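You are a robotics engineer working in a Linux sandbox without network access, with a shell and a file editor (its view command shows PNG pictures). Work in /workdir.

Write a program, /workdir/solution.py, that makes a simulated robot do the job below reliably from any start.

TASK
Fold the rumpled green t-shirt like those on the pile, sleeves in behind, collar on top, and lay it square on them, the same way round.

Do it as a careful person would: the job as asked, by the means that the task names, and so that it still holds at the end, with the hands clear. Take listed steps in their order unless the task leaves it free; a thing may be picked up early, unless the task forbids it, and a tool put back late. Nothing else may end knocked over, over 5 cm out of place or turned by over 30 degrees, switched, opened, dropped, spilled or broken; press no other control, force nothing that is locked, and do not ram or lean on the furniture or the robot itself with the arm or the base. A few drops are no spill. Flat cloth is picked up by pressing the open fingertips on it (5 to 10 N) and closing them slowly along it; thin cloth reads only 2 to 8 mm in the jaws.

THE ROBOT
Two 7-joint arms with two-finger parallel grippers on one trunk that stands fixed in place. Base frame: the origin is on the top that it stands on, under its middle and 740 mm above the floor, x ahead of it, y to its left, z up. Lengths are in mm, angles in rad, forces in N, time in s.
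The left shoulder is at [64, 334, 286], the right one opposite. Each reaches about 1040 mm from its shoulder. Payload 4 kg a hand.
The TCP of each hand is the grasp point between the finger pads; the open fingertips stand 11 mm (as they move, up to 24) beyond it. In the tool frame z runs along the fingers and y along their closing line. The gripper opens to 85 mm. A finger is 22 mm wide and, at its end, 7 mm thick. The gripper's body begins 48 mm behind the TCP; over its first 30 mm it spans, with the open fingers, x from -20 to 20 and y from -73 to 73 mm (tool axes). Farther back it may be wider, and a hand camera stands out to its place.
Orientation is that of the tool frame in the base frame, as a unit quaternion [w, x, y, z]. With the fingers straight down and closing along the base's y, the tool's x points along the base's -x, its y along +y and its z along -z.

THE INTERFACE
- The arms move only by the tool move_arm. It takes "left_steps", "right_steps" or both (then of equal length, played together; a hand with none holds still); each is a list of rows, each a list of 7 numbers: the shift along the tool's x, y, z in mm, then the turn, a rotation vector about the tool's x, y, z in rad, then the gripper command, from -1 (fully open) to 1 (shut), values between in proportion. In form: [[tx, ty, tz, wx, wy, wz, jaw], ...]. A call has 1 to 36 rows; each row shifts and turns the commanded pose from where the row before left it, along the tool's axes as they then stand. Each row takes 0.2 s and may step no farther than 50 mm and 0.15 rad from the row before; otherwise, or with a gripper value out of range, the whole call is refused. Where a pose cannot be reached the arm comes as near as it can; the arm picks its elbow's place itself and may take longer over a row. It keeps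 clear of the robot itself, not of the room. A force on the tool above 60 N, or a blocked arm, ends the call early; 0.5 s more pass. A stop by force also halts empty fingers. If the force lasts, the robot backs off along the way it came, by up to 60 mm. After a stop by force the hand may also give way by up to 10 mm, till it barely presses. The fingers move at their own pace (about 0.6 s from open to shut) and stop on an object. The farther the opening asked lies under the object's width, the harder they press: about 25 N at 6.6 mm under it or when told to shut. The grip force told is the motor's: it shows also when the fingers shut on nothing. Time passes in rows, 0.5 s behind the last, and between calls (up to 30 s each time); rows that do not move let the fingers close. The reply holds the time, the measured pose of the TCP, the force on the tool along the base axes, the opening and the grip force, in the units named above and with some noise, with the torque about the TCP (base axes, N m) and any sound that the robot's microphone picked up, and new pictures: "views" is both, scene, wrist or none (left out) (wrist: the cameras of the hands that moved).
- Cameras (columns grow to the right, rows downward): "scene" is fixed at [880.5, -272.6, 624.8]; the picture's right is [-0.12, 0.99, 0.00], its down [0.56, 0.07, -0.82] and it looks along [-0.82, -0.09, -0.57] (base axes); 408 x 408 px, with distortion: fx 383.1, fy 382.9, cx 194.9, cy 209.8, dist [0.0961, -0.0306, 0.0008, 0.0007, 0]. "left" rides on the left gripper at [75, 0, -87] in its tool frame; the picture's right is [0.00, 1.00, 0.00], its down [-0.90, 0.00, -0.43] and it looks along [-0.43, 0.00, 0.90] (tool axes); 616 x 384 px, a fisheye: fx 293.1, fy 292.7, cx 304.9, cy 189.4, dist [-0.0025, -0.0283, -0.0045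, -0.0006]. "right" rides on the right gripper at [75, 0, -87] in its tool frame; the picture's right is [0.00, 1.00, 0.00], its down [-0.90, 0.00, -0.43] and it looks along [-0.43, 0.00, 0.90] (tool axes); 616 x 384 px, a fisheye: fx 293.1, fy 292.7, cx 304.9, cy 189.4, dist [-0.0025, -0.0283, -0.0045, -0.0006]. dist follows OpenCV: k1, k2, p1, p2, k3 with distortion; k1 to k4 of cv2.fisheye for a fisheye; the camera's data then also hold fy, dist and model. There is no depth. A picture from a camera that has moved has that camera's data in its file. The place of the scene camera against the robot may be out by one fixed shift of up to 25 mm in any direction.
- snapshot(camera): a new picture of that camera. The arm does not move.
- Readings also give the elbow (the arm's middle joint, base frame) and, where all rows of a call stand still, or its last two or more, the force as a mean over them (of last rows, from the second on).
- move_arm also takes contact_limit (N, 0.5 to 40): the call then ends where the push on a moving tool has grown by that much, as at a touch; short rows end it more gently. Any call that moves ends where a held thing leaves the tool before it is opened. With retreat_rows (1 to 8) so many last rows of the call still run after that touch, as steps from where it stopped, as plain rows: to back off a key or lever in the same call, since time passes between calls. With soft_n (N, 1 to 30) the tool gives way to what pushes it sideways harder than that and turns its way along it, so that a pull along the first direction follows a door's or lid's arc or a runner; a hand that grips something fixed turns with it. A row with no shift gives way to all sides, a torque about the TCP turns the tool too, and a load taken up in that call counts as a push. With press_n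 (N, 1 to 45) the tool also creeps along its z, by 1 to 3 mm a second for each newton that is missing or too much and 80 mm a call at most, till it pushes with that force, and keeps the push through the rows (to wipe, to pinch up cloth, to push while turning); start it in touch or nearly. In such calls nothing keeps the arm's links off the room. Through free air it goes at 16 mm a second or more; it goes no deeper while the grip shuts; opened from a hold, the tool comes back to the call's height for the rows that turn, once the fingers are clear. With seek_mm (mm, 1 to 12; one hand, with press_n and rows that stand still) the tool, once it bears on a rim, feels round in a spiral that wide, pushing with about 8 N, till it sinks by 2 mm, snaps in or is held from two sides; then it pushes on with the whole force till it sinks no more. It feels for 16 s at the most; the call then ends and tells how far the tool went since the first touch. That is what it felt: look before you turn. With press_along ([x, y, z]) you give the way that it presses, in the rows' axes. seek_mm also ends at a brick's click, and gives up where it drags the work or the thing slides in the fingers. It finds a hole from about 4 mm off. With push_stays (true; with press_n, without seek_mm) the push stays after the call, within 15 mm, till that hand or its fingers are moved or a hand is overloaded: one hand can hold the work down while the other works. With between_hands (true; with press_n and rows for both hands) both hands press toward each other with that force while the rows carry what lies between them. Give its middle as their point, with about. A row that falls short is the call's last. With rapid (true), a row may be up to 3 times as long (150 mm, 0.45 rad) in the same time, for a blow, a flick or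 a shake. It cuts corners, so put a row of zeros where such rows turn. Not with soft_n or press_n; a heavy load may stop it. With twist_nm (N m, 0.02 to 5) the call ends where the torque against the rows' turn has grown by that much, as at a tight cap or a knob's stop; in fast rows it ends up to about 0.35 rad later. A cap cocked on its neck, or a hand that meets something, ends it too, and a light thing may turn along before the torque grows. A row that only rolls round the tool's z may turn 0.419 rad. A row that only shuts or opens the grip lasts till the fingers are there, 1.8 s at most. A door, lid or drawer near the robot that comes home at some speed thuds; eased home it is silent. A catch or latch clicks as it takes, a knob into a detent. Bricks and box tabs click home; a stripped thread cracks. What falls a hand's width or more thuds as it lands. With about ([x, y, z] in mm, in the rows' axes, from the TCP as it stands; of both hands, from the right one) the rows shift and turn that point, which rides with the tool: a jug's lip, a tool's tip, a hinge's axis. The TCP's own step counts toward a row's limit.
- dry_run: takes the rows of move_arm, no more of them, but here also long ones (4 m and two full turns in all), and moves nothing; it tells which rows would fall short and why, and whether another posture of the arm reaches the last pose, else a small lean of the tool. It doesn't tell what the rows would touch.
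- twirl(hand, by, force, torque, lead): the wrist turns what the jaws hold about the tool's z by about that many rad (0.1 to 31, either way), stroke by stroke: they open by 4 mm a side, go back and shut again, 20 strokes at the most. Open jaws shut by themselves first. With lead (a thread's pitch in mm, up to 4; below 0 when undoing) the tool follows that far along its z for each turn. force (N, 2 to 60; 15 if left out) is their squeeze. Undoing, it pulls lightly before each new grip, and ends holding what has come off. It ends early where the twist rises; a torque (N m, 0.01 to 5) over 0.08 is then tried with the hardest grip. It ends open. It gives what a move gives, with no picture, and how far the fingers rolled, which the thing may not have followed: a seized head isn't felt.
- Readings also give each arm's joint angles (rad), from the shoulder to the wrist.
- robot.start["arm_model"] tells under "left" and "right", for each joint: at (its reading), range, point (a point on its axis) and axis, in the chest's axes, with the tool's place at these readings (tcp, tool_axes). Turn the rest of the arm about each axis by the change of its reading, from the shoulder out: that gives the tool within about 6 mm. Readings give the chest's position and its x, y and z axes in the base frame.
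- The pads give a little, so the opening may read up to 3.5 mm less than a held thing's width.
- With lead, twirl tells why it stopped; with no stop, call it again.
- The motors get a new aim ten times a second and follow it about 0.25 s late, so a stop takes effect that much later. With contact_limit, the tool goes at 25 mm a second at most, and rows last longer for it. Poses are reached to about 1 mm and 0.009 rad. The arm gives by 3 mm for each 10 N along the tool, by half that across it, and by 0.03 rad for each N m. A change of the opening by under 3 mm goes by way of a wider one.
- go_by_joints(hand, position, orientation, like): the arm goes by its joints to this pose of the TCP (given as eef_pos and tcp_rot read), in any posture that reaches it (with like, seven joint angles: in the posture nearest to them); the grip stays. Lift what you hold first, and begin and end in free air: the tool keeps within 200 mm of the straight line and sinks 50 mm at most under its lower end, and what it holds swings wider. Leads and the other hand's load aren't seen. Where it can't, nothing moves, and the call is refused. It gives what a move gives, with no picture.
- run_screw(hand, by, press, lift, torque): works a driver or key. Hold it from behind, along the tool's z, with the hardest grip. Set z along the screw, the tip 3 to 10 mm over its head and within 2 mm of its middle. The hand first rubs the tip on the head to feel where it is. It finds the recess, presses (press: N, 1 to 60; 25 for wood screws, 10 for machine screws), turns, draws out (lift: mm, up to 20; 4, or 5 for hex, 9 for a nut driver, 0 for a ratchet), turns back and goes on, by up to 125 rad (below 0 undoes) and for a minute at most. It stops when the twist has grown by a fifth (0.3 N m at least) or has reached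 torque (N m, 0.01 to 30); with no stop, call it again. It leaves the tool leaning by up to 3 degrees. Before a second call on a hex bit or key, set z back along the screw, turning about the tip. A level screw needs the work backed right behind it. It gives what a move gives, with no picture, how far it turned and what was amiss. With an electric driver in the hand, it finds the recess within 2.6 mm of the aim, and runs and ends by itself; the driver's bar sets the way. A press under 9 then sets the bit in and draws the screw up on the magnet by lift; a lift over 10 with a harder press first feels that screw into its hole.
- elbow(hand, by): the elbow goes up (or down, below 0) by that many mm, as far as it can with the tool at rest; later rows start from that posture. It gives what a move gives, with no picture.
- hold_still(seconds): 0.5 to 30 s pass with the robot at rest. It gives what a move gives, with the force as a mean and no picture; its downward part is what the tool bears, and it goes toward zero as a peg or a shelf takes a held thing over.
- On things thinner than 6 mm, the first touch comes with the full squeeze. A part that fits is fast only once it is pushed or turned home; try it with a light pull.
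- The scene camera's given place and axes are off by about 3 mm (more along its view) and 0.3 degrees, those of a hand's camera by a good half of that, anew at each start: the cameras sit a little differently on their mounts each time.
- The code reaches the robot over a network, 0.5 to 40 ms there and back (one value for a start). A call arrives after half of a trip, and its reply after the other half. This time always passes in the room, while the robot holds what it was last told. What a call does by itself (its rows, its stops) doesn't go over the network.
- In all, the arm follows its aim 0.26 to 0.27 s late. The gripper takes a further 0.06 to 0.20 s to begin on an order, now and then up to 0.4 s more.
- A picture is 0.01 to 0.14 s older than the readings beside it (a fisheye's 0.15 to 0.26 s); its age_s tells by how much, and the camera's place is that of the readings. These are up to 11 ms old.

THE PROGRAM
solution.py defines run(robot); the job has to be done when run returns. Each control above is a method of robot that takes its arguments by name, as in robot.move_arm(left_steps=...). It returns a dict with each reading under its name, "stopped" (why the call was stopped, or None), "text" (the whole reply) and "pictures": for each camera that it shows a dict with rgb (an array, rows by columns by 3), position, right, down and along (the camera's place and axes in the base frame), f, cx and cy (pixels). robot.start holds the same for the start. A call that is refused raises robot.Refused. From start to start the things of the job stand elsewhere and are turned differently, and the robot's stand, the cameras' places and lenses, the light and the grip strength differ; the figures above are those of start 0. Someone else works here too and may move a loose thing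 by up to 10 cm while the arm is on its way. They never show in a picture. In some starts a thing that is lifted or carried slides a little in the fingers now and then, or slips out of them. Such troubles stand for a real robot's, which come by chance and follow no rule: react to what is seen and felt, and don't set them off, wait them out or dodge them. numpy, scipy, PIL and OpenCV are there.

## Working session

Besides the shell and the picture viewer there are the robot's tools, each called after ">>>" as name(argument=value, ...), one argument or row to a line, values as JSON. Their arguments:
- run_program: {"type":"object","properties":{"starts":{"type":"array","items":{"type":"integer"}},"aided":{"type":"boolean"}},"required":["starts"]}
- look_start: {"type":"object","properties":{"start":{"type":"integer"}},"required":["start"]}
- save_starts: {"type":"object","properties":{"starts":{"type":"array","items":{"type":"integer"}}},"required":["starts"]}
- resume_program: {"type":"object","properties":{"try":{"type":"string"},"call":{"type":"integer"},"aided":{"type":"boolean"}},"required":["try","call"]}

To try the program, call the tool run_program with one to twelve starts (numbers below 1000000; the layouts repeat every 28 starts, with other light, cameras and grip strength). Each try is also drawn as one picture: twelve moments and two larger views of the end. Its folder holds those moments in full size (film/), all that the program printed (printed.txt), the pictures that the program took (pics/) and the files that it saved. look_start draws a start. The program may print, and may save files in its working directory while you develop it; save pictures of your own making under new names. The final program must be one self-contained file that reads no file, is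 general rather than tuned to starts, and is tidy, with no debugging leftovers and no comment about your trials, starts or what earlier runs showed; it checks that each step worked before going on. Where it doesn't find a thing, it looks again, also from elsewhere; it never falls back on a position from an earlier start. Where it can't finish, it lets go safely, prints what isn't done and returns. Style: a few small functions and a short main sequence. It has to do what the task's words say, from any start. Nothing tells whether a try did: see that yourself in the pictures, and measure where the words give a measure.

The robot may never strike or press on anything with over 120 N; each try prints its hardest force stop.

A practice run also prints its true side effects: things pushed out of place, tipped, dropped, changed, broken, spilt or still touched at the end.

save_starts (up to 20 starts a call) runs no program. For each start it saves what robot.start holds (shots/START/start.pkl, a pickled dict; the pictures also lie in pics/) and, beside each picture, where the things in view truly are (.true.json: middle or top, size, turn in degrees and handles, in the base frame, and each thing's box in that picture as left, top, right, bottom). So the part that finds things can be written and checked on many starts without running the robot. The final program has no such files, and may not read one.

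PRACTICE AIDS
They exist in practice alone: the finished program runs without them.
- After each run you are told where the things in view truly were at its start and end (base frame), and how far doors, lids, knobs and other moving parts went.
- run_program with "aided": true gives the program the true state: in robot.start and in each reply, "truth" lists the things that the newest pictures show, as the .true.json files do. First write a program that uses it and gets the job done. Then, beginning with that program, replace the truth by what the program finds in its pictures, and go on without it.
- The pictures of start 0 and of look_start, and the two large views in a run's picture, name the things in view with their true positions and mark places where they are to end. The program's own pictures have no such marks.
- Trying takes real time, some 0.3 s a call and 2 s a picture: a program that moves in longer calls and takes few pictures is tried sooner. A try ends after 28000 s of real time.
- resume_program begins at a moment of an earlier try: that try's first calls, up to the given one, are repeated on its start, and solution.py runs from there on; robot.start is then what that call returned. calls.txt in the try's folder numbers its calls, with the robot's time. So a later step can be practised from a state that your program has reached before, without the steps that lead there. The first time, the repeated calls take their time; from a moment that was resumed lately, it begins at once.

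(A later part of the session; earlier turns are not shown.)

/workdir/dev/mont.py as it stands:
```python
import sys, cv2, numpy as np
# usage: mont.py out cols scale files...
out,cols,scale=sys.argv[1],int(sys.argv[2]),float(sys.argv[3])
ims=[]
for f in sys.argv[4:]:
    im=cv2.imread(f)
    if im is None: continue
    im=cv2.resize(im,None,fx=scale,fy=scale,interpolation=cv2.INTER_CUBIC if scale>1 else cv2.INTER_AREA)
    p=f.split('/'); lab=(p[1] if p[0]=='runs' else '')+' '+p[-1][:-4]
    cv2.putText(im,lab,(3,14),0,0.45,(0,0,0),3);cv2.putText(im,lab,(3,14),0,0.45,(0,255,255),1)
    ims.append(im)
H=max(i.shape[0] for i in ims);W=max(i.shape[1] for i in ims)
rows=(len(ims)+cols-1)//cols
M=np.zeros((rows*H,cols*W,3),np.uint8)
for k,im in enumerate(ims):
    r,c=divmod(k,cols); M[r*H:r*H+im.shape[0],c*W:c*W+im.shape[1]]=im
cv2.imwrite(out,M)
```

View /tmp/m.png

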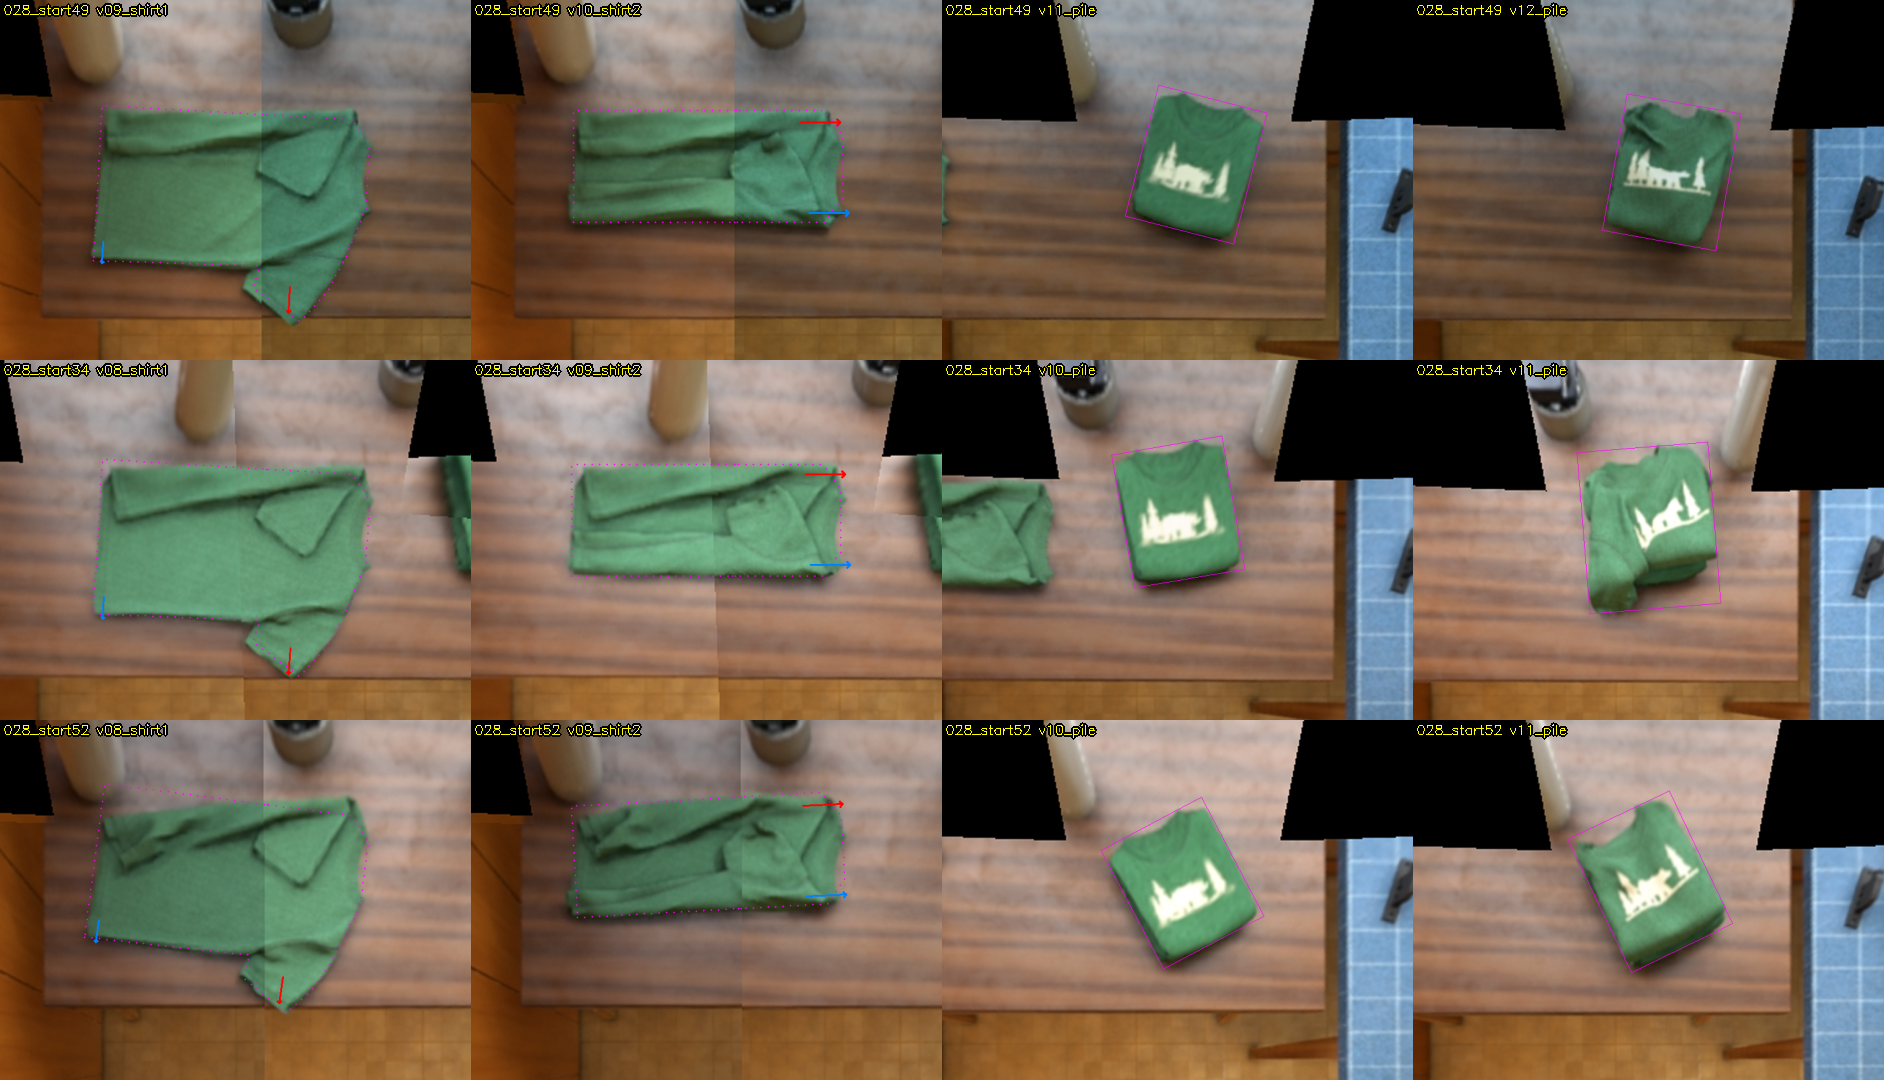

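```bash
cd /workdir && P=runs/028_start34/pics; ls $P/*.png | tail -42 | xargs -n1 basename | tr '\n' ' '; tail -19 runs/028_start34/moves.txt | cut -c1-220; python3 dev/mont.py /tmp/m.png 4 0.78 $(ls $P/*_right.png | tail -12 | head -8) $(ls $P/*_scene.png | tail -11 | head -8)
```

```text
116_left.png 116_right.png 120_left.png 120_right.png 123_left.png 123_right.png 123_scene.png 124_left.png 124_right.png 124_scene.png 125_left.png 125_right.png 125_scene.png 126_left.png 126_right.png 126_scene.png 127_left.png 127_right.png 127_scene.png 128_left.png 128_right.png 128_scene.png 129_left.png 129_right.png 129_scene.png 130_left.png 130_right.png 130_scene.png 131_left.png 131_right.png 131_scene.png 132_left.png 132_right.png 132_scene.png 136_left.png 136_right.png 137_left.png 137_right.png 137_scene.png 138_left.png 138_right.png 138_scene.png 92 move_ 2 rt5 t290.9  l [443 139 424] w85.0 F[-0.2  0.   0.1] q[ 0.4  0.4  0.   1.  -0.1  1.9 -0.4] e[201 272 676] r [ 443 -161  424] w85.2 F[-0.3 -0.2  0.3] q[ 0.4  0.3 -0.   1.1 -0.   1.8 -0.4] e[ 199 -285  681]
93 go_by 0 rt5 t295.6  l [161 -83 133] w85.0 F[ 0.  -0.3 -0.9] q[ 1.4  0.4 -0.   2.   0.2  0.6 -1.6] e[ 94 166 670]
94 go_by 0 rt3 t298.7  r [313 -74 133] w85.2 F[ 0.2  0.1 -0.3] q[ 0.8  0.5 -0.   1.9  0.   1.  -0.8] e[ 202 -195  659]
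95 move_ 3 rt9 t300.0  l [161 -82  35] w64.2 F[ 0.   0.2 -0.2] q[ 1.5  0.6  0.1  2.1  0.2  0.3 -1.6] e[ 93  84 626] r [313 -75  36] w64.3 F[ 0.1 -0.6 -0.7] q[ 0.8  0.7 -0.   1.9  0.   0.7 -0.8] e[ 251 -145  614]
96 move_ 13 rt55 t303.2  l [ 163 -116   27] w7.4 F[1.3 1.9 7. ] q[ 1.4  0.7  0.1  2.   0.2  0.3 -1.6] e[ 96  65 612] r [ 312 -106   30] w3.0 F[-0.5  1.1  5.7] q[ 0.7  0.7  0.   2.   0.   0.6 -0.8] e[ 255 -157  614]
97 move_ 13 rt59 t306.6  l [268 -16 446] w4.0 F[ 0.7 -0.6 -1. ] q[ 1.1  0.2 -0.   1.3  0.1  1.6 -0.7] e[ 96 277 704] r [406 -76 445] w2.5 F[-0.3  0.4 -0.7] q[ 0.6  0.4  0.   1.  -0.1  1.9 -1. ] e[ 185 -257  683]
98 move_ 10 rt41 t309.3  l [244 234 464] w4.0 F[-0.2  0.9 -0.6] q[ 1.  -0.3  0.4  1.6  0.   1.8  0.8] e[-10 451 680] r [267  94 465] w2.5 F[-0.8  0.8 -0.9] q[ 1.1  0.3  0.1  1.  -0.1  1.8 -2.5] e[ 125 -208  684]
99 move_ 8 rt33 t311.4  l [151 221 459] w4.0 F[ 0.3 -0.6 -0.9] q[ 1.  -0.5  0.1  1.7 -0.   1.8  0.5] e[-45 489 663] r [176  74 458] w2.5 F[ 0.9  0.5 -0.6] q[ 1.3  0.2  0.   1.2 -0.1  1.7 -2.6] e[  87 -260  699]
100 move_ 12 rt58 t314.6  l [350 254 256] w4.0 F[-0.5  0.1 -0.7] q[ 0.9 -0.   0.8  2.1 -0.1  1.1  1.4] e[ 69 331 706] r [377 108 256] w2.5 F[0.3 0.5 0. ] q[ 0.9  0.5  0.1  1.3 -0.2  1.2 -2.2] e[ 188 -159  649]
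101 move_ 10 rt60 t317.3  l [163 220  91] w4.0 F[-4.4 12.2  8.5] q[ 1.1  0.4  0.6  2.5 -0.4  0.7  1.2] e[135 199 681] r [186  69  87] w2.5 F[  4.8 -12.1  -6.3] q[ 1.2  0.5  0.   2.  -0.3  0.5 -2.4] e[ 148 -140  651]
102 move_ 2 rt26 t318.7  l [162 220  91] w26.4 F[-4.2 10.4  8.5] q[ 1.1  0.4  0.6  2.5 -0.4  0.7  1.2] e[138 199 678] r [186  68  86] w26.4 F[  5.2 -10.9  -7.9] q[ 1.2  0.5  0.   2.  -0.3  0.6 -2.4] e[ 148 -134  650]
103 move_ 3 rt26 t320.1  l [122 210 133] w26.4 F[-7.6 24.8  7. ] q[ 1.1  0.2  0.6  2.5 -0.4  0.9  1.1] e[107 248 699] r [145  66 134] w26.4 F[  6.9 -25.9  -7.6] q[ 1.1  0.5 -0.1  1.9 -0.4  0.8 -2.3] e[ 156 -167  663]
104 move_ 3 rt12 t321.3  l [217 223 191] w26.4 F[ 1.8 21.9 -6.7] q[ 1.2 -0.2  0.6  2.4  0.   0.9  0.8] e[ 38 400 704] r [231  97 203] w26.4 F[ -2.5 -22.1   6.6] q[ 1.2  0.4  0.1  1.8 -0.1  0.9 -2.4] e[ 122 -193  676]
105 go_by 0 rt7 t328.0  r [ 440 -162  424] w26.4 F[-0.4  0.4 -1.5] q[ 0.4  0.2 -0.   1.2  0.   1.7 -0.4] e[ 156 -296  692]
106 go_by 0 rt5 t332.0  l [443 159 424] w26.4 F[ 0.1  0.8 -0.5] q[ 0.4  0.3  0.   1.1 -0.1  1.8 -0.4] e[192 280 680]
107 go_by 0 rt1 t333.2  r [ 443 -141  423] w26.4 F[-0.1  0.2  0.7] q[ 0.4  0.4 -0.   1.  -0.   1.8 -0.4] e[ 200 -277  683]
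108 move_ 2 rt5 t334.8  l [443 159 424] w85.2 F[ 0.4 -1.2  0.1] q[ 0.4  0.3  0.   1.1 -0.   1.8 -0.4] e[193 279 681] r [ 443 -141  424] w84.9 F[0.1 0.7 0.1] q[ 0.4  0.4 -0.   1.  -0.   1.8 -0.4] e[ 200 -277  683]
109 move_ 2 rt5 t336.8  l [443 159 424] w39.4 F[-0.4  0.5 -0.1] q[ 0.4  0.3  0.   1.1 -0.   1.8 -0.4] e[193 279 681] r [ 443 -141  424] w39.8 F[-0.3 -0.6  0.1] q[ 0.4  0.4 -0.   1.  -0.   1.8 -0.4] e[ 200 -277  683]
110 move_ 1 rt5 t337.5  l [443 159 423] w39.4 F[-1.3 -0.8 -0.8] q[ 0.4  0.4  0.   1.1 -0.   1.8 -0.4] e[198 279 682] r [ 443 -141  424] w39.8 F[-1.3  0.6  0.1] q[ 0.4  0.4 -0.   1.  -0.   1.8 -0.4] e[ 200 -277  683]
```

View /tmp/m.png

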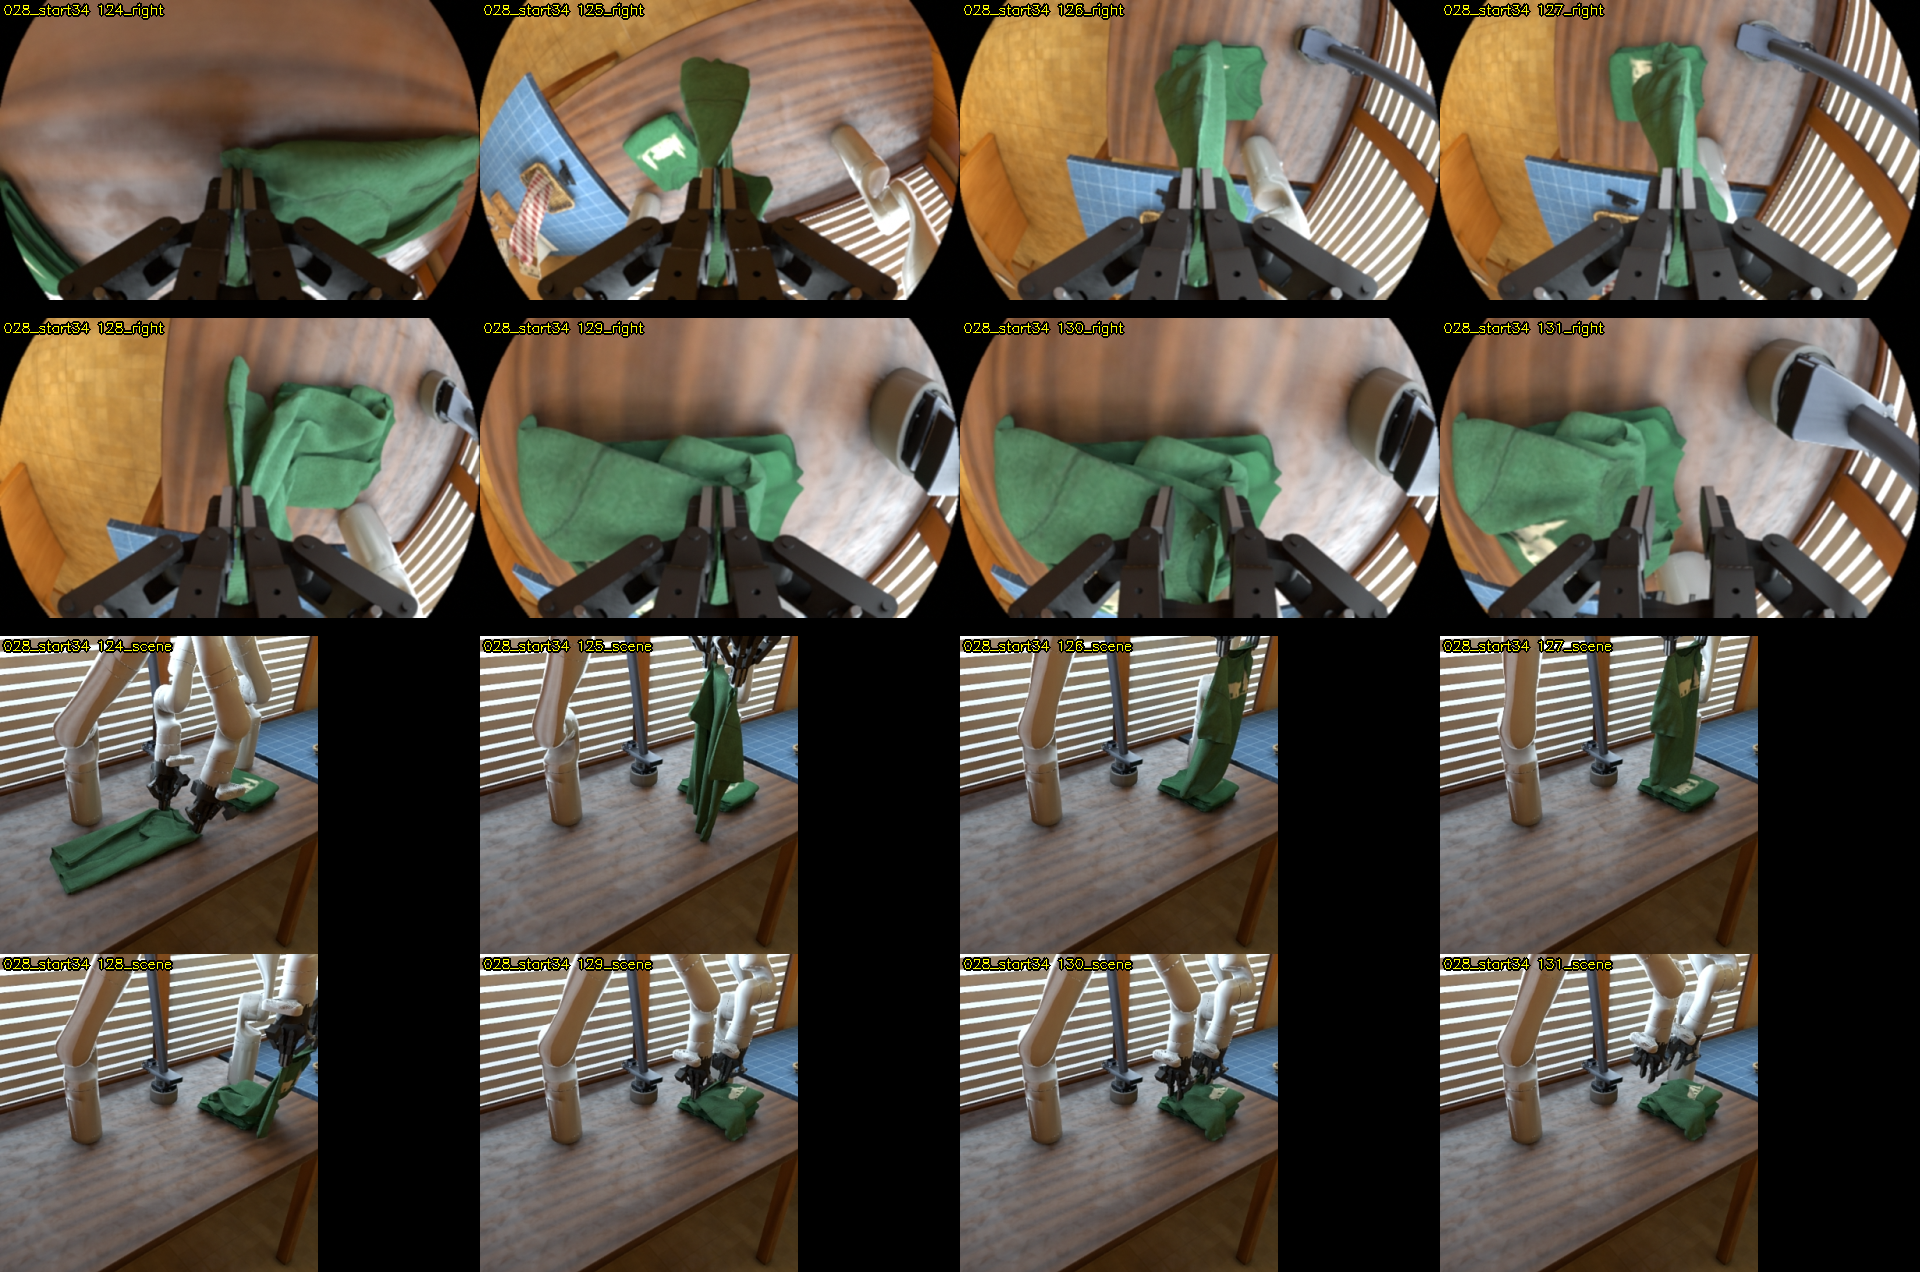

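```bash
cd /workdir && for r in runs/021_* runs/022_* runs/023_* runs/026_start4* runs/028_*; do [ -f $r/moves.txt ] && grep -A2 -E "w6[34]\.[0-9].*w6[34]\.[0-9]" $r/moves.txt | tail -2 | sed -E 's/q\[[^]]*\]//g; s/e\[[^]]*\]//g' | sed "s|^|$(basename $r) |"; done; for s in 49 52; do tail -15 runs/028_start$s/moves.txt | head -9| sed -E 's/q\[[^]]*\]//g; s/e\[[^]]*\]//g'; done
```

```text
023_start13 10 move_ 13 rt66 t324.0  l [ 159 -125   28] w3.7 F[0.6 0.4 6.5]   r [ 303 -113   28] w6.4 F[0.2 1.8 5. ]  
023_start13 11 move_ 12 rt66 t327.8  l [256 -82 446] w3.7 F[0.  0.  0.3]   r [401 -75 446] w6.4 F[ 0.1  0.7 -0.1]  
026_start43 96 move_ 13 rt40 t293.0  l [179  50  28] w6.2 F[0.8 1.5 6.4]   r [327  58  29] w4.0 F[0.3 1.  6.8]  
026_start43 97 move_ 13 rt61 t296.3  l [284 148 448] w4.5 F[ 0.4 -0.5 -0.3]   r [421  87 446] w3.6 F[-0.8 -0.3 -0.2]  
026_start48 96 move_ 13 rt42 t295.0  l [ 154 -174   27] w5.0 F[0.5 0.1 6. ]   r [ 301 -158   28] w6.7 F[-1.4  2.8  6.1]  
026_start48 97 move_ 13 rt44 t298.2  l [260 -70 447] w4.6 F[ 0.8 -0.6 -0.4]   r [ 398 -125  446] w6.4 F[-0.2  0.1 -0.4]  
028_start34 96 move_ 13 rt55 t303.2  l [ 163 -116   27] w7.4 F[1.3 1.9 7. ]   r [ 312 -106   30] w3.0 F[-0.5  1.1  5.7]  
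028_start34 97 move_ 13 rt59 t306.6  l [268 -16 446] w4.0 F[ 0.7 -0.6 -1. ]   r [406 -76 445] w2.5 F[-0.3  0.4 -0.7]  
028_start49 108 move_ 13 rt51 t335.9  l [175  49  28] w6.1 F[-1.   2.4  7.6]   r [325  65  28] w5.0 F[-0.5  1.7  7. ]  
028_start49 109 move_ 13 rt63 t339.3  l [285 153 445] w5.4 F[-0.6  0.6 -0.2]   r [416  94 444] w4.7 F[-1.4 -0.5  0.1]  
028_start52 98 move_ 13 rt56 t305.1  l [117  40  26] w4.0 F[0.6 2.2 6.2]   r [266  49  30] w6.8 F[-0.9  2.4  6.8]  
028_start52 99 move_ 13 rt63 t308.5  l [222 138 447] w4.0 F[ 1.  -0.5  0.2]   r [359  82 447] w6.0 F[ 0.   0.  -1.2]  
106 go_by 0 rt3 t331.5  r [326  96 133] w85.2 F[ 0.9 -0.7 -0.2]  
107 move_ 3 rt9 t332.7  l [175  79  34] w64.4 F[-0.4 -0.2 -0.2]   r [325  96  33] w64.4 F[-0.8  0.4  0.5]  
108 move_ 13 rt51 t335.9  l [175  49  28] w6.1 F[-1.   2.4  7.6]   r [325  65  28] w5.0 F[-0.5  1.7  7. ]  
109 move_ 13 rt63 t339.3  l [285 153 445] w5.4 F[-0.6  0.6 -0.2]   r [416  94 444] w4.7 F[-1.4 -0.5  0.1]  
110 move_ 18 rt67 t343.9  l [292 612 466] w5.4 F[-0.5 -0.4  0. ]   r [253 458 457] w4.7 F[ 0.8  0.4 -1.4]  
111 move_ 8 rt34 t346.2  l [204 633 457] w5.4 F[-0.1 -0.7 -0.1]   r [174 480 455] w3.9 F[ 0.3  1.4 -0.7]  
112 move_ 12 rt48 t349.5  l [399 586 258] w5.4 F[ 0.2 -1.2 -0.5]   r [359 436 252] w2.4 F[-1.4 -0.3  0.6]  
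113 move_ 10 rt58 t352.4  l [213 635  91] w5.4 F[-0.3 -0.9  0.3]   r [181 486  88] w3.1 F[ 0.9  0.8 -0.4]  
114 move_ 2 rt34 t353.8  l [213 635  91] w25.6 F[0.2 0.2 0.3]   r [180 485  88] w25.9 F[-0.3 -0.6  0.4]  
96 go_by 0 rt3 t300.6  r [265  80 134] w85.1 F[ 0.3 -0.4  0.6]  
97 move_ 3 rt8 t301.9  l [114  69  35] w64.5 F[ 0.3 -1.  -0.1]   r [265  80  35] w64.4 F[-0.3  0.8  0.4]  
98 move_ 13 rt56 t305.1  l [117  40  26] w4.0 F[0.6 2.2 6.2]   r [266  49  30] w6.8 F[-0.9  2.4  6.8]  
99 move_ 13 rt63 t308.5  l [222 138 447] w4.0 F[ 1.  -0.5  0.2]   r [359  82 447] w6.0 F[ 0.   0.  -1.2]  
100 move_ 18 rt64 t313.2  l [233 606 462] w4.0 F[ 0.1 -1.1 -0.2]   r [302 462 458] w4.4 F[-0.5 -0.7 -0.5]  
101 move_ 8 rt33 t315.6  l [154 564 460] w4.0 F[-0.1  0.2 -0.1]   r [218 423 456] w4.4 F[-0.3  0.2 -0.3]  
102 move_ 12 rt54 t319.2  l [333 658 256] w4.0 F[ 0.2 -0.4 -0.2]   r [396 516 248] w4.4 F[-0.9  0.4 -1.1]  
103 move_ 10 rt68 t322.2  l [160 567  91] w4.0 F[0.1 0.1 1.1]   r [228 433  88] w4.4 F[-0.1  1.5  2.3]  
104 move_ 2 rt31 t323.6  l [160 567  91] w25.9 F[0.6 0.5 0. ]   r [228 433  88] w26.8 F[ 0.  -0.3 -0.3]  
```

```bash
cd /workdir && grep -B4 -A1 "robot's body" runs/028_start32/moves.txt | head -40 | cut -c1-250;  grep -B3 -A1 "robot's body" runs/028_start52/moves.txt | cut -c1-250; python3 dev/mont.py /tmp/m.png 5 0.5 runs/028_start32/v*shirt*.png
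```

```text
68 move_ 35 rt38 t184.7 STOP stopped in row 19 (right hand): the force on the tool changed by as mu l [362 186 402] w3.3 F[ 0.4 -1.4 -0.4] q[ 0.5  0.   0.1  1.6 -0.1  1.5 -0.6] e[ 64 333 708] r [ 364 -308  402] w4.2 F[-0.4  1.9 -0.2] q[ 0.2 -0.   0.2
69 move_ 16 rt46 t188.8  l [ 85 174  36] w3.3 F[ 0.3 -1.2 -0.6] q[ 1.5  0.6  0.1  2.5 -0.1  0.5 -1.6] e[ 93 105 641] r [ 142 -300   31] w4.2 F[0.2 1.5 0.8] q[ 0.4  0.7  0.2  2.5 -0.2  0.6  0.4] e[ 327 -225  596]
70 move_ 2 rt16 t190.2  l [ 85 175  36] w26.2 F[ 0.1 -0.2  0.3] q[ 1.5  0.6  0.1  2.4 -0.1  0.5 -1.6] e[ 90 102 637] r [ 143 -300   31] w26.2 F[-0.2  0.2  0. ] q[ 0.4  0.7  0.2  2.5 -0.2  0.6  0.4] e[ 328 -231  596]
71 move_ 3 rt12 t191.7  l [ 70 176  85] w26.2 F[ 0.3 -0.2 -0.1] q[ 1.5  0.4  0.   2.5 -0.1  0.6 -1.6] e[ 76 176 677] r [ 129 -300   38] w26.2 F[-0.8 -0.3  0.5] q[ 0.4  0.8  0.2  2.4 -0.2  0.6  0.3] e[ 328 -222  591]
   ! right hand out of reach, approached as far as the arm can: row 2 (row 2: the arm would meet the robot's body; short by 42.0 mm and 0.035 rad)
72 move_ 2 rt8 t193.0  l [ 70 176  84] w40.6 F[-0.1  1.5  0.2] q[ 1.5  0.4  0.   2.5 -0.1  0.6 -1.6] e[ 80 177 678] r [ 129 -300   38] w40.2 F[-0.1  0.8  0.5] q[ 0.4  0.8  0.2  2.4 -0.2  0.6  0.3] e[ 328 -222  591]
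73 move_ 3 rt5 t194.0  l [ 69 178 107] w40.6 F[-0.5  0.   0.4] q[ 1.5  0.3  0.1  2.5 -0.   0.7 -1.7] e[ 70 222 692] r [ 130 -300   40] w40.2 F[ 0.1  0.1 -0.4] q[ 0.4  0.8  0.2  2.4 -0.2  0.7  0.3] e[ 327 -221  594]
   ! right hand out of reach, approached as far as the arm can: row 1 (row 1: the arm would meet the robot's body; short by 35.0 mm and 0.035 rad)
74 go_by 0 rt5 t198.6  l [443  90 424] w40.6 F[ 0.2 -1.1  1.8] q[ 0.5  0.4  0.   0.9 -0.1  1.9 -0.5] e[214 244 669]
--
109 move_ 35 rt38 t297.1 STOP stopped in row 15 (right hand): the force on the tool changed by as mu l [363 182 402] w2.2 F[-0.1 -2.1 -0.6] q[ 0.5 -0.   0.1  1.6 -0.1  1.5 -0.8] e[ 64 334 708] r [ 365 -301  402] w3.0 F[ 0.5  1.7 -1. ] q[ 0.2 -0.   0.
110 move_ 16 rt51 t301.3  l [ 89 169  32] w2.2 F[ 1.1 -1.9  0.6] q[ 1.5  0.6  0.1  2.4 -0.   0.5 -1.8] e[ 83  96 636] r [ 141 -294   32] w3.0 F[-0.3  3.  -0.2] q[ 0.4  0.7  0.2  2.5 -0.2  0.6  0.3] e[ 319 -214  598]
111 move_ 2 rt18 t302.7  l [ 88 169  33] w26.6 F[-0.6 -0.7  0.5] q[ 1.5  0.6  0.1  2.4 -0.   0.5 -1.8] e[ 83  98 634] r [ 141 -294   32] w26.0 F[-0.2  0.1  0.3] q[ 0.4  0.7  0.2  2.5 -0.2  0.6  0.3] e[ 322 -213  594]
112 move_ 3 rt17 t304.1  l [ 76 171  82] w26.6 F[ 0.1  0.3 -0.5] q[ 1.5  0.4  0.   2.5 -0.1  0.6 -1.8] e[ 84 177 676] r [ 128 -294   39] w26.0 F[-1.   0.2 -0.7] q[ 0.5  0.7  0.2  2.5 -0.2  0.6  0.2] e[ 321 -209  595]
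   ! right hand out of reach, approached as far as the arm can: row 2 (row 2: the arm would meet the robot's body; short by 41.0 mm and 0.035 rad)
113 move_ 2 rt10 t305.3  l [ 76 171  82] w40.3 F[ 0.1 -0.5  0. ] q[ 1.5  0.4  0.   2.5 -0.   0.6 -1.8] e[ 82 174 672] r [ 128 -294   39] w40.0 F[-0.4  0.1  0.9] q[ 0.5  0.7  0.2  2.5 -0.2  0.6  0.2] e[ 321 -209  595]
114 move_ 3 rt10 t306.3  l [ 74 172 106] w40.3 F[ 0.9 -0.3 -0.1] q[ 1.5  0.3  0.   2.5 -0.   0.7 -1.8] e[ 72 223 690] r [ 128 -294   39] w40.0 F[ 0.5 -0.2 -0.1] q[ 0.5  0.7  0.2  2.5 -0.2  0.6  0.2] e[ 321 -209  595]
   ! right hand out of reach, approached as far as the arm can: row 1 (row 1: the arm would meet the robot's body; short by 38.0 mm and 0.035 rad)
115 go_by 0 rt45 t310.9  l [443  91 424] w40.3 F[-0.7  0.9 -0.9] q[ 0.5  0.4  0.   0.9 -0.1  1.9 -0.5] e[217 246 668]
--
123 move_ 34 rt46 t338.6 STOP stopped in row 13 (right hand): the force on the tool changed by as mu l [363 168 401] w3.3 F[-0.4 -2.  -0.6] q[ 0.8  0.   0.4  1.6 -0.1  1.5 -0.6] e[ 71 328 707] r [ 360 -289  400] w3.0 F[-0.6  2.1 -0.4] q[ 0.3 -0.   0.
124 move_ 15 rt59 t342.5  l [ 85 155  36] w3.3 F[ 0.2 -1.9 -0.1] q[ 1.7  0.6  0.3  2.4 -0.3  0.5 -1.3] e[ 47 102 642] r [ 140 -277   35] w3.0 F[-0.1  2.  -0.4] q[ 0.6  0.7  0.2  2.5 -0.2  0.6 -0.2] e[ 287 -175  605]
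125 move_ 2 rt18 t343.9  l [ 85 155  36] w25.8 F[-0.4  0.5 -0.4] q[ 1.6  0.6  0.3  2.4 -0.3  0.5 -1.3] e[ 52 100 641] r [ 140 -277   35] w26.0 F[ 0.2 -0.7 -0.1] q[ 0.6  0.7  0.2  2.5 -0.2  0.6 -0.2] e[ 288 -177  605]
126 move_ 3 rt16 t345.4  l [ 70 155  85] w26.3 F[-0.7  0.2  0.6] q[ 1.7  0.4  0.3  2.5 -0.2  0.6 -1.4] e[ 44 185 681] r [ 126 -274   41] w26.0 F[ 0.  -0.5 -0.2] q[ 0.8  0.7  0.2  2.5 -0.2  0.6 -0.3] e[ 259 -138  604]
   ! right hand out of reach, approached as far as the arm can: row 2 (row 2: the arm would meet the robot's body; short by 41.0 mm and 0.035 rad)
127 move_ 2 rt11 t346.6  l [ 70 156  85] w40.3 F[-0.2 -0.7 -0.2] q[ 1.7  0.4  0.3  2.5 -0.2  0.6 -1.4] e[ 44 185 681] r [ 126 -274   41] w40.1 F[-0.5 -0.5  0.5] q[ 0.8  0.7  0.2  2.5 -0.2  0.6 -0.3] e[ 259 -138  604]
--
149 move_ 35 rt48 t417.2 STOP stopped in row 18 (right hand): the force on the tool changed by as mu l [362 188 404] w5.0 F[-0.4 -2.6  0.2] q[ 0.5 -0.   0.1  1.6 -0.1  1.5 -0.8] e[ 56 339 708] r [ 364 -307  403] w2.9 F[-0.9  2.7 -0.9] q[ 0.1  0.   0.
150 move_ 15 rt48 t421.2  l [ 87 171  34] w5.0 F[ 1.  -2.   0.2] q[ 1.5  0.6  0.1  2.4 -0.   0.5 -1.8] e[ 84 100 635] r [ 144 -304   31] w2.9 F[-0.1  1.3  0.1] q[ 0.1  0.8  0.1  2.5 -0.2  0.6  0.8] e[ 348 -299  592]
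151 move_ 2 rt20 t422.8  l [ 87 171  35] w25.7 F[ 0.1 -1.2 -0.3] q[ 1.5  0.6  0.1  2.4 -0.   0.5 -1.8] e[ 82  98 636] r [ 144 -304   31] w26.0 F[-1.3  0.4  1.2] q[ 0.1  0.7  0.1  2.5 -0.2  0.6  0.8] e[ 347 -303  593]
152 move_ 3 rt14 t424.2  l [ 71 173  84] w25.7 F[ 0.5 -0.3  0.2] q[ 1.5  0.4  0.1  2.5 -0.1  0.6 -1.9] e[ 73 182 680] r [ 132 -302   36] w26.0 F[ 0.3 -0.3  0.8] q[ 0.2  0.8  0.1  2.4 -0.2  0.6  0.7] e[ 345 -272  589]
   ! right hand out of reach, approached as far as the arm can: row 2 (row 2: the arm would meet the robot's body; short by 43.0 mm and 0.087 rad)
153 move_ 2 rt9 t425.4  l [ 71 172  84] w40.7 F[ 0.4  0.1 -0.1] q[ 1.5  0.4  0.1  2.5 -0.1  0.6 -1.9] e[ 76 181 678] r [ 132 -303   36] w39.9 F[ 1.  -0.3  0.4] q[ 0.2  0.8  0.1  2.4 -0.2  0.6  0.8] e[ 346 -276  586]
154 move_ 3 rt1 t426.5  l [ 70 175 107] w40.7 F[-0.5  0.1  0.2] q[ 1.6  0.3  0.1  2.5 -0.   0.7 -1.9] e[ 66 224 694] r [ 132 -303   36] w39.9 F[ 0.8  0.7 -0.9] q[ 0.2  0.8  0.1  2.4 -0.2  0.6  0.8] e[ 346 -276  586]
   ! right hand out of reach, approached as far as the arm can: row 1 (row 1: the arm would meet the robot's body; short by 38.0 mm and 0.035 rad)
74 move_ 16 rt48 t234.1  l [131  83  35] w4.5 F[ 0.  -2.3  0.3] q[ 1.3  0.5 -0.   2.4  0.   0.2  0.4] e[122 131 651] r [ 154 -306   32] w3.0 F[1.1 2.8 1.7] q[ 0.1  0.7  0.1  2.5 -0.2  0.6  0.1] e[ 339 -302  599]
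75 move_ 2 rt19 t235.5  l [132  83  34] w26.5 F[0.5 0.2 0. ] q[ 1.3  0.5 -0.   2.4  0.   0.2  0.4] e[127 133 652] r [ 154 -306   31] w25.9 F[-0.2 -0.5 -0.2] q[ 0.1  0.7  0.1  2.4 -0.2  0.6  0.1] e[ 340 -305  600]
76 move_ 4 rt13 t236.8  l [107  84  40] w26.5 F[ 0.3 -0.5 -0.6] q[ 1.4  0.5 -0.   2.4  0.   0.2  0.3] e[105 136 658] r [ 137 -304   35] w25.9 F[-0.3 -0.2 -0.3] q[ 0.3  0.8  0.2  2.5 -0.2  0.6 -0. ] e[ 342 -263  591]
   ! right hand out of reach, approached as far as the arm can: row 2 (row 2: the arm would meet the robot's body; short by 6.0 mm and 0.035 rad)
77 move_ 2 rt10 t237.9  l [107  84  40] w40.1 F[ 0.5  0.  -0.5] q[ 1.4  0.5 -0.   2.4  0.   0.2  0.3] e[105 135 658] r [ 137 -304   35] w40.0 F[ 0.2  0.1 -0.6] q[ 0.3  0.8  0.2  2.5 -0.2  0.6 -0. ] e[ 342 -263  591]
78 move_ 3 rt8 t238.8  l [106  82  79] w40.1 F[-0.7 -0.1 -1.1] q[ 1.4  0.4 -0.   2.4  0.   0.4  0.3] e[ 90 190 681] r [ 137 -304   35] w40.0 F[ 0.2 -0.3  1. ] q[ 0.3  0.8  0.2  2.5 -0.2  0.6 -0. ] e[ 342 -263  591]
   ! right hand out of reach, approached as far as the arm can: row 1 (row 1: the arm would meet the robot's body; short by 39.0 mm and 0.052 rad)
79 go_by 0 rt47 t243.8  l [443  90 424] w40.1 F[0.6 0.1 0.5] q[ 0.5  0.4  0.   0.9 -0.1  1.9 -0.5] e[213 246 667]
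```

View /tmp/m.png

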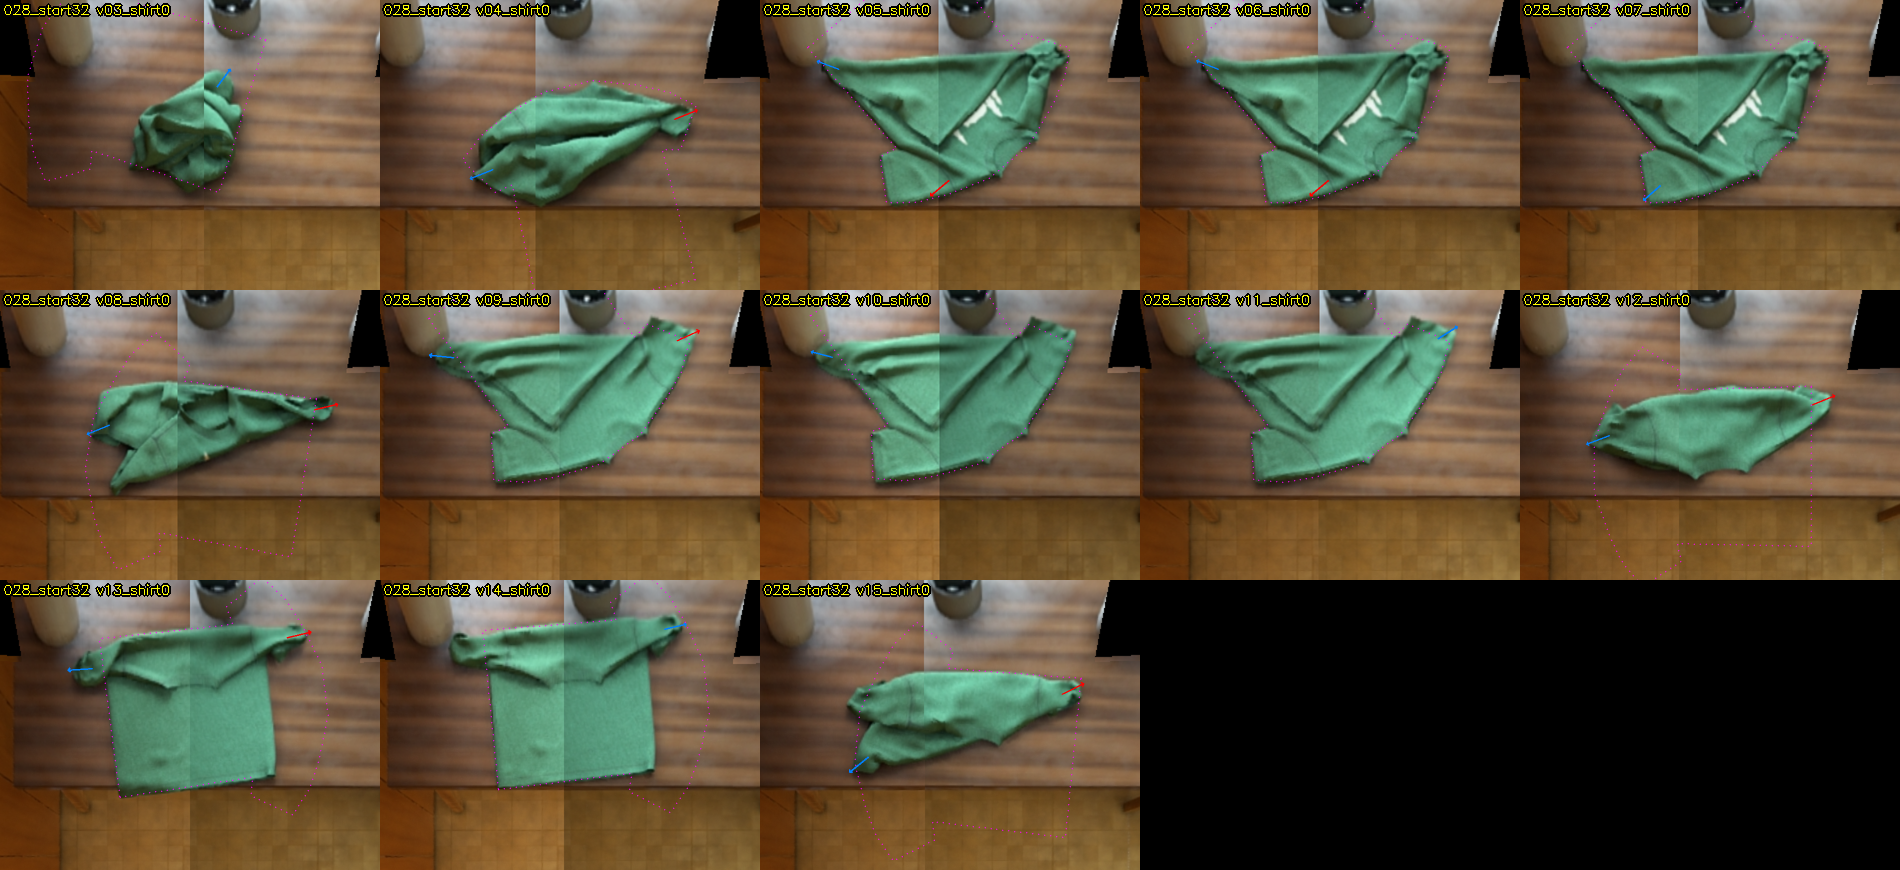

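```bash
cd /workdir && python3 dev/mont.py /tmp/m.png 3 1.0 $(for s in 49 52; do P=runs/028_start$s/pics; ls $P/*_right.png | tail -7 | sed -n '1p;3p;4p'; ls $P/*_left.png | tail -7 | sed -n '1p;3p;4p'; done)
```

```text
(no output)
```

View /tmp/m.png

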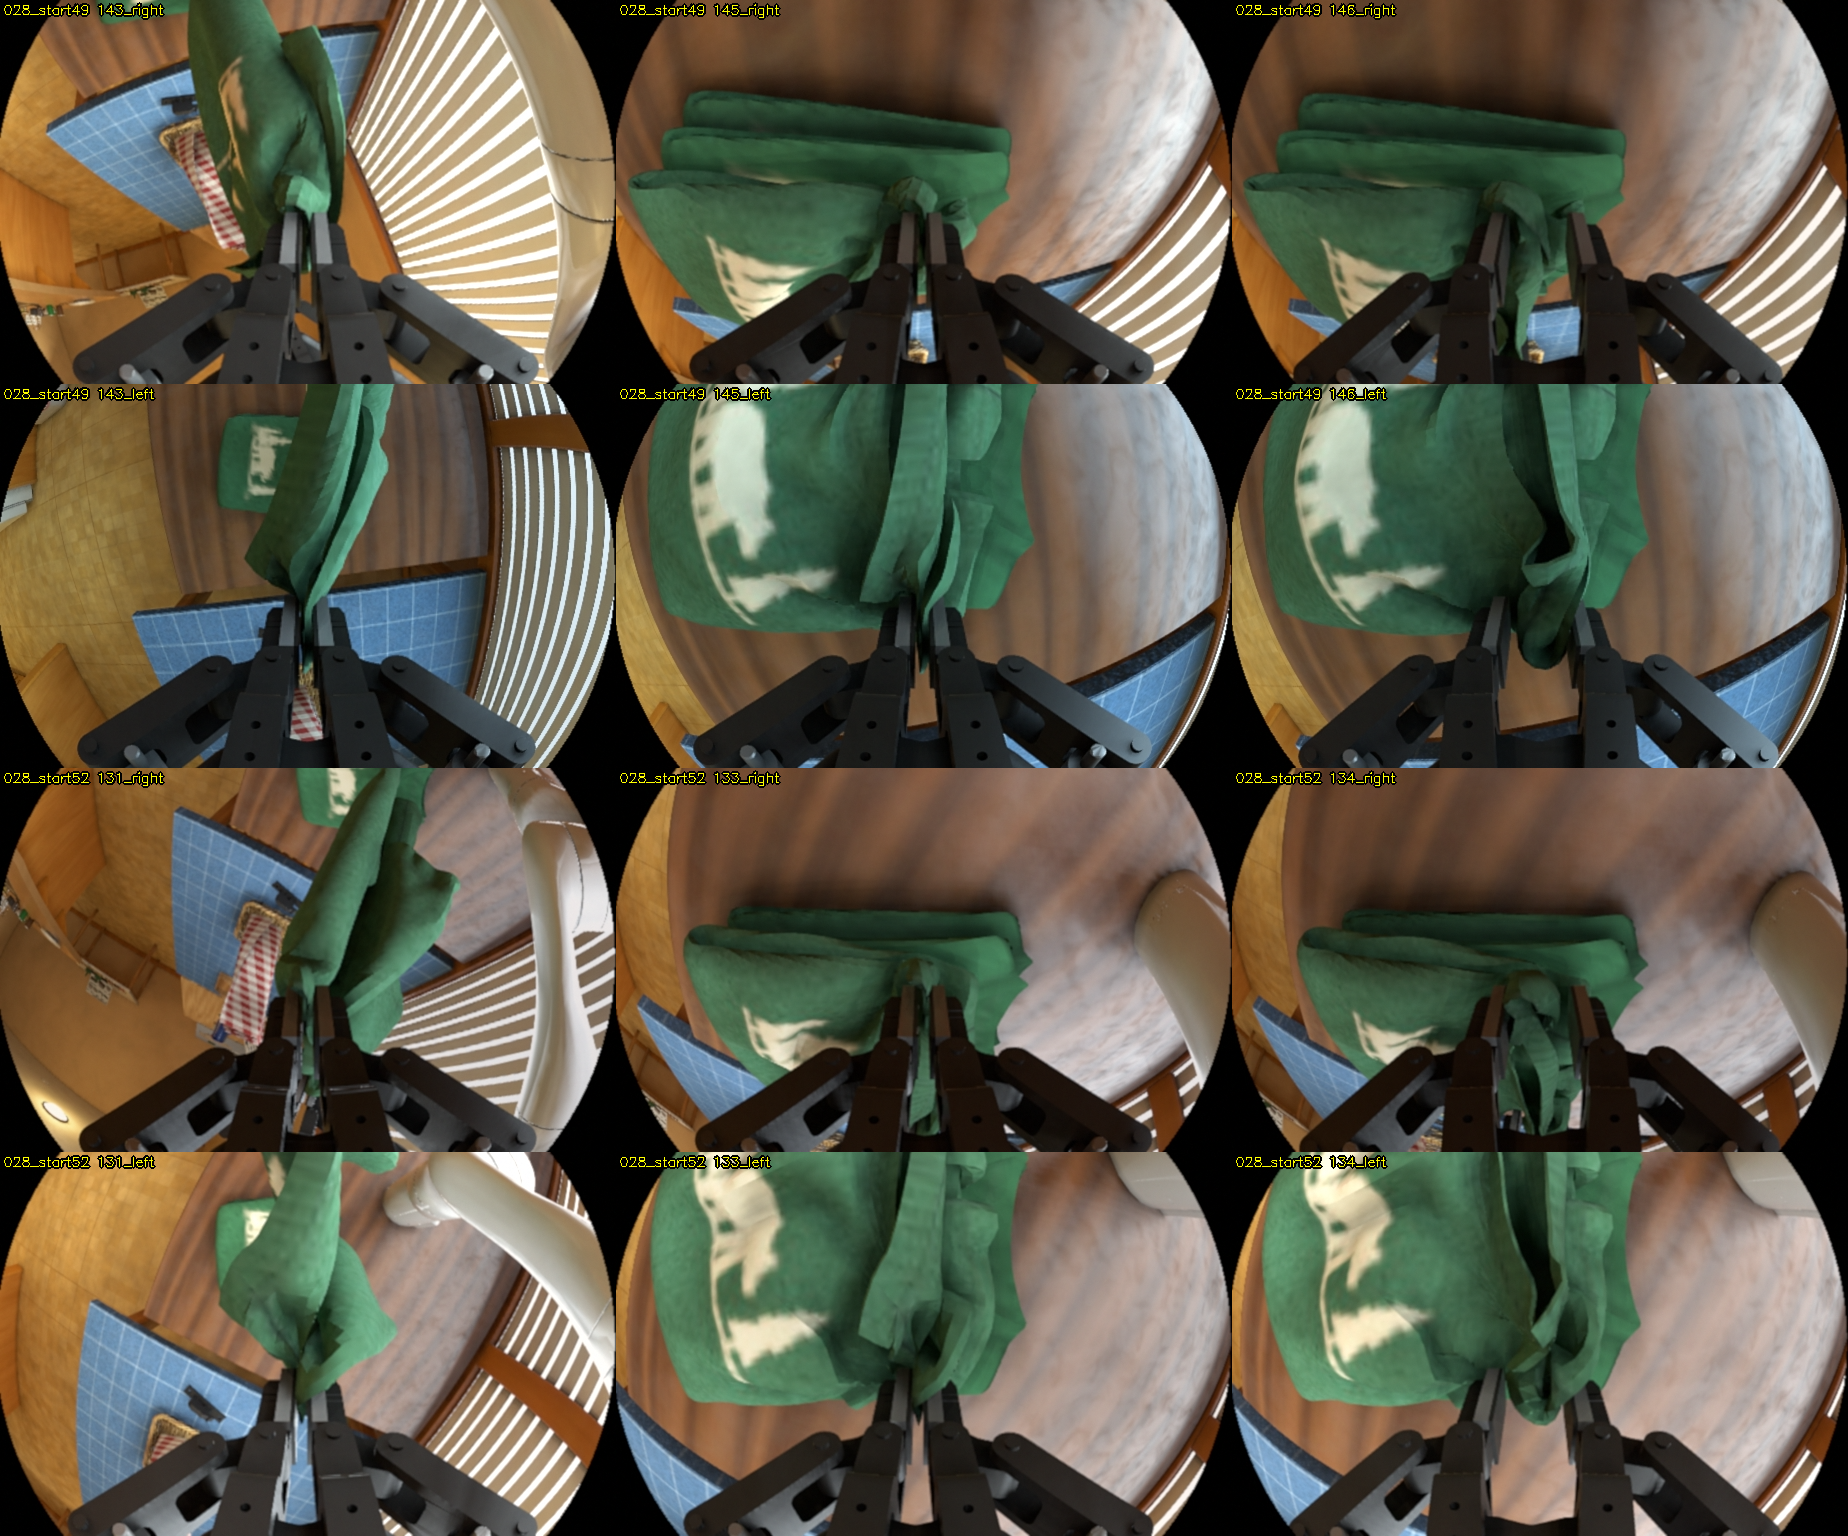

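```bash
cd /workdir && python3 dev/mont.py /tmp/m.png 3 1.0 runs/028_start49/pics/{147_left,148_left,148_right}.png runs/028_start52/pics/{135_left,136_left,136_right}.png
```

```text
(no output)
```

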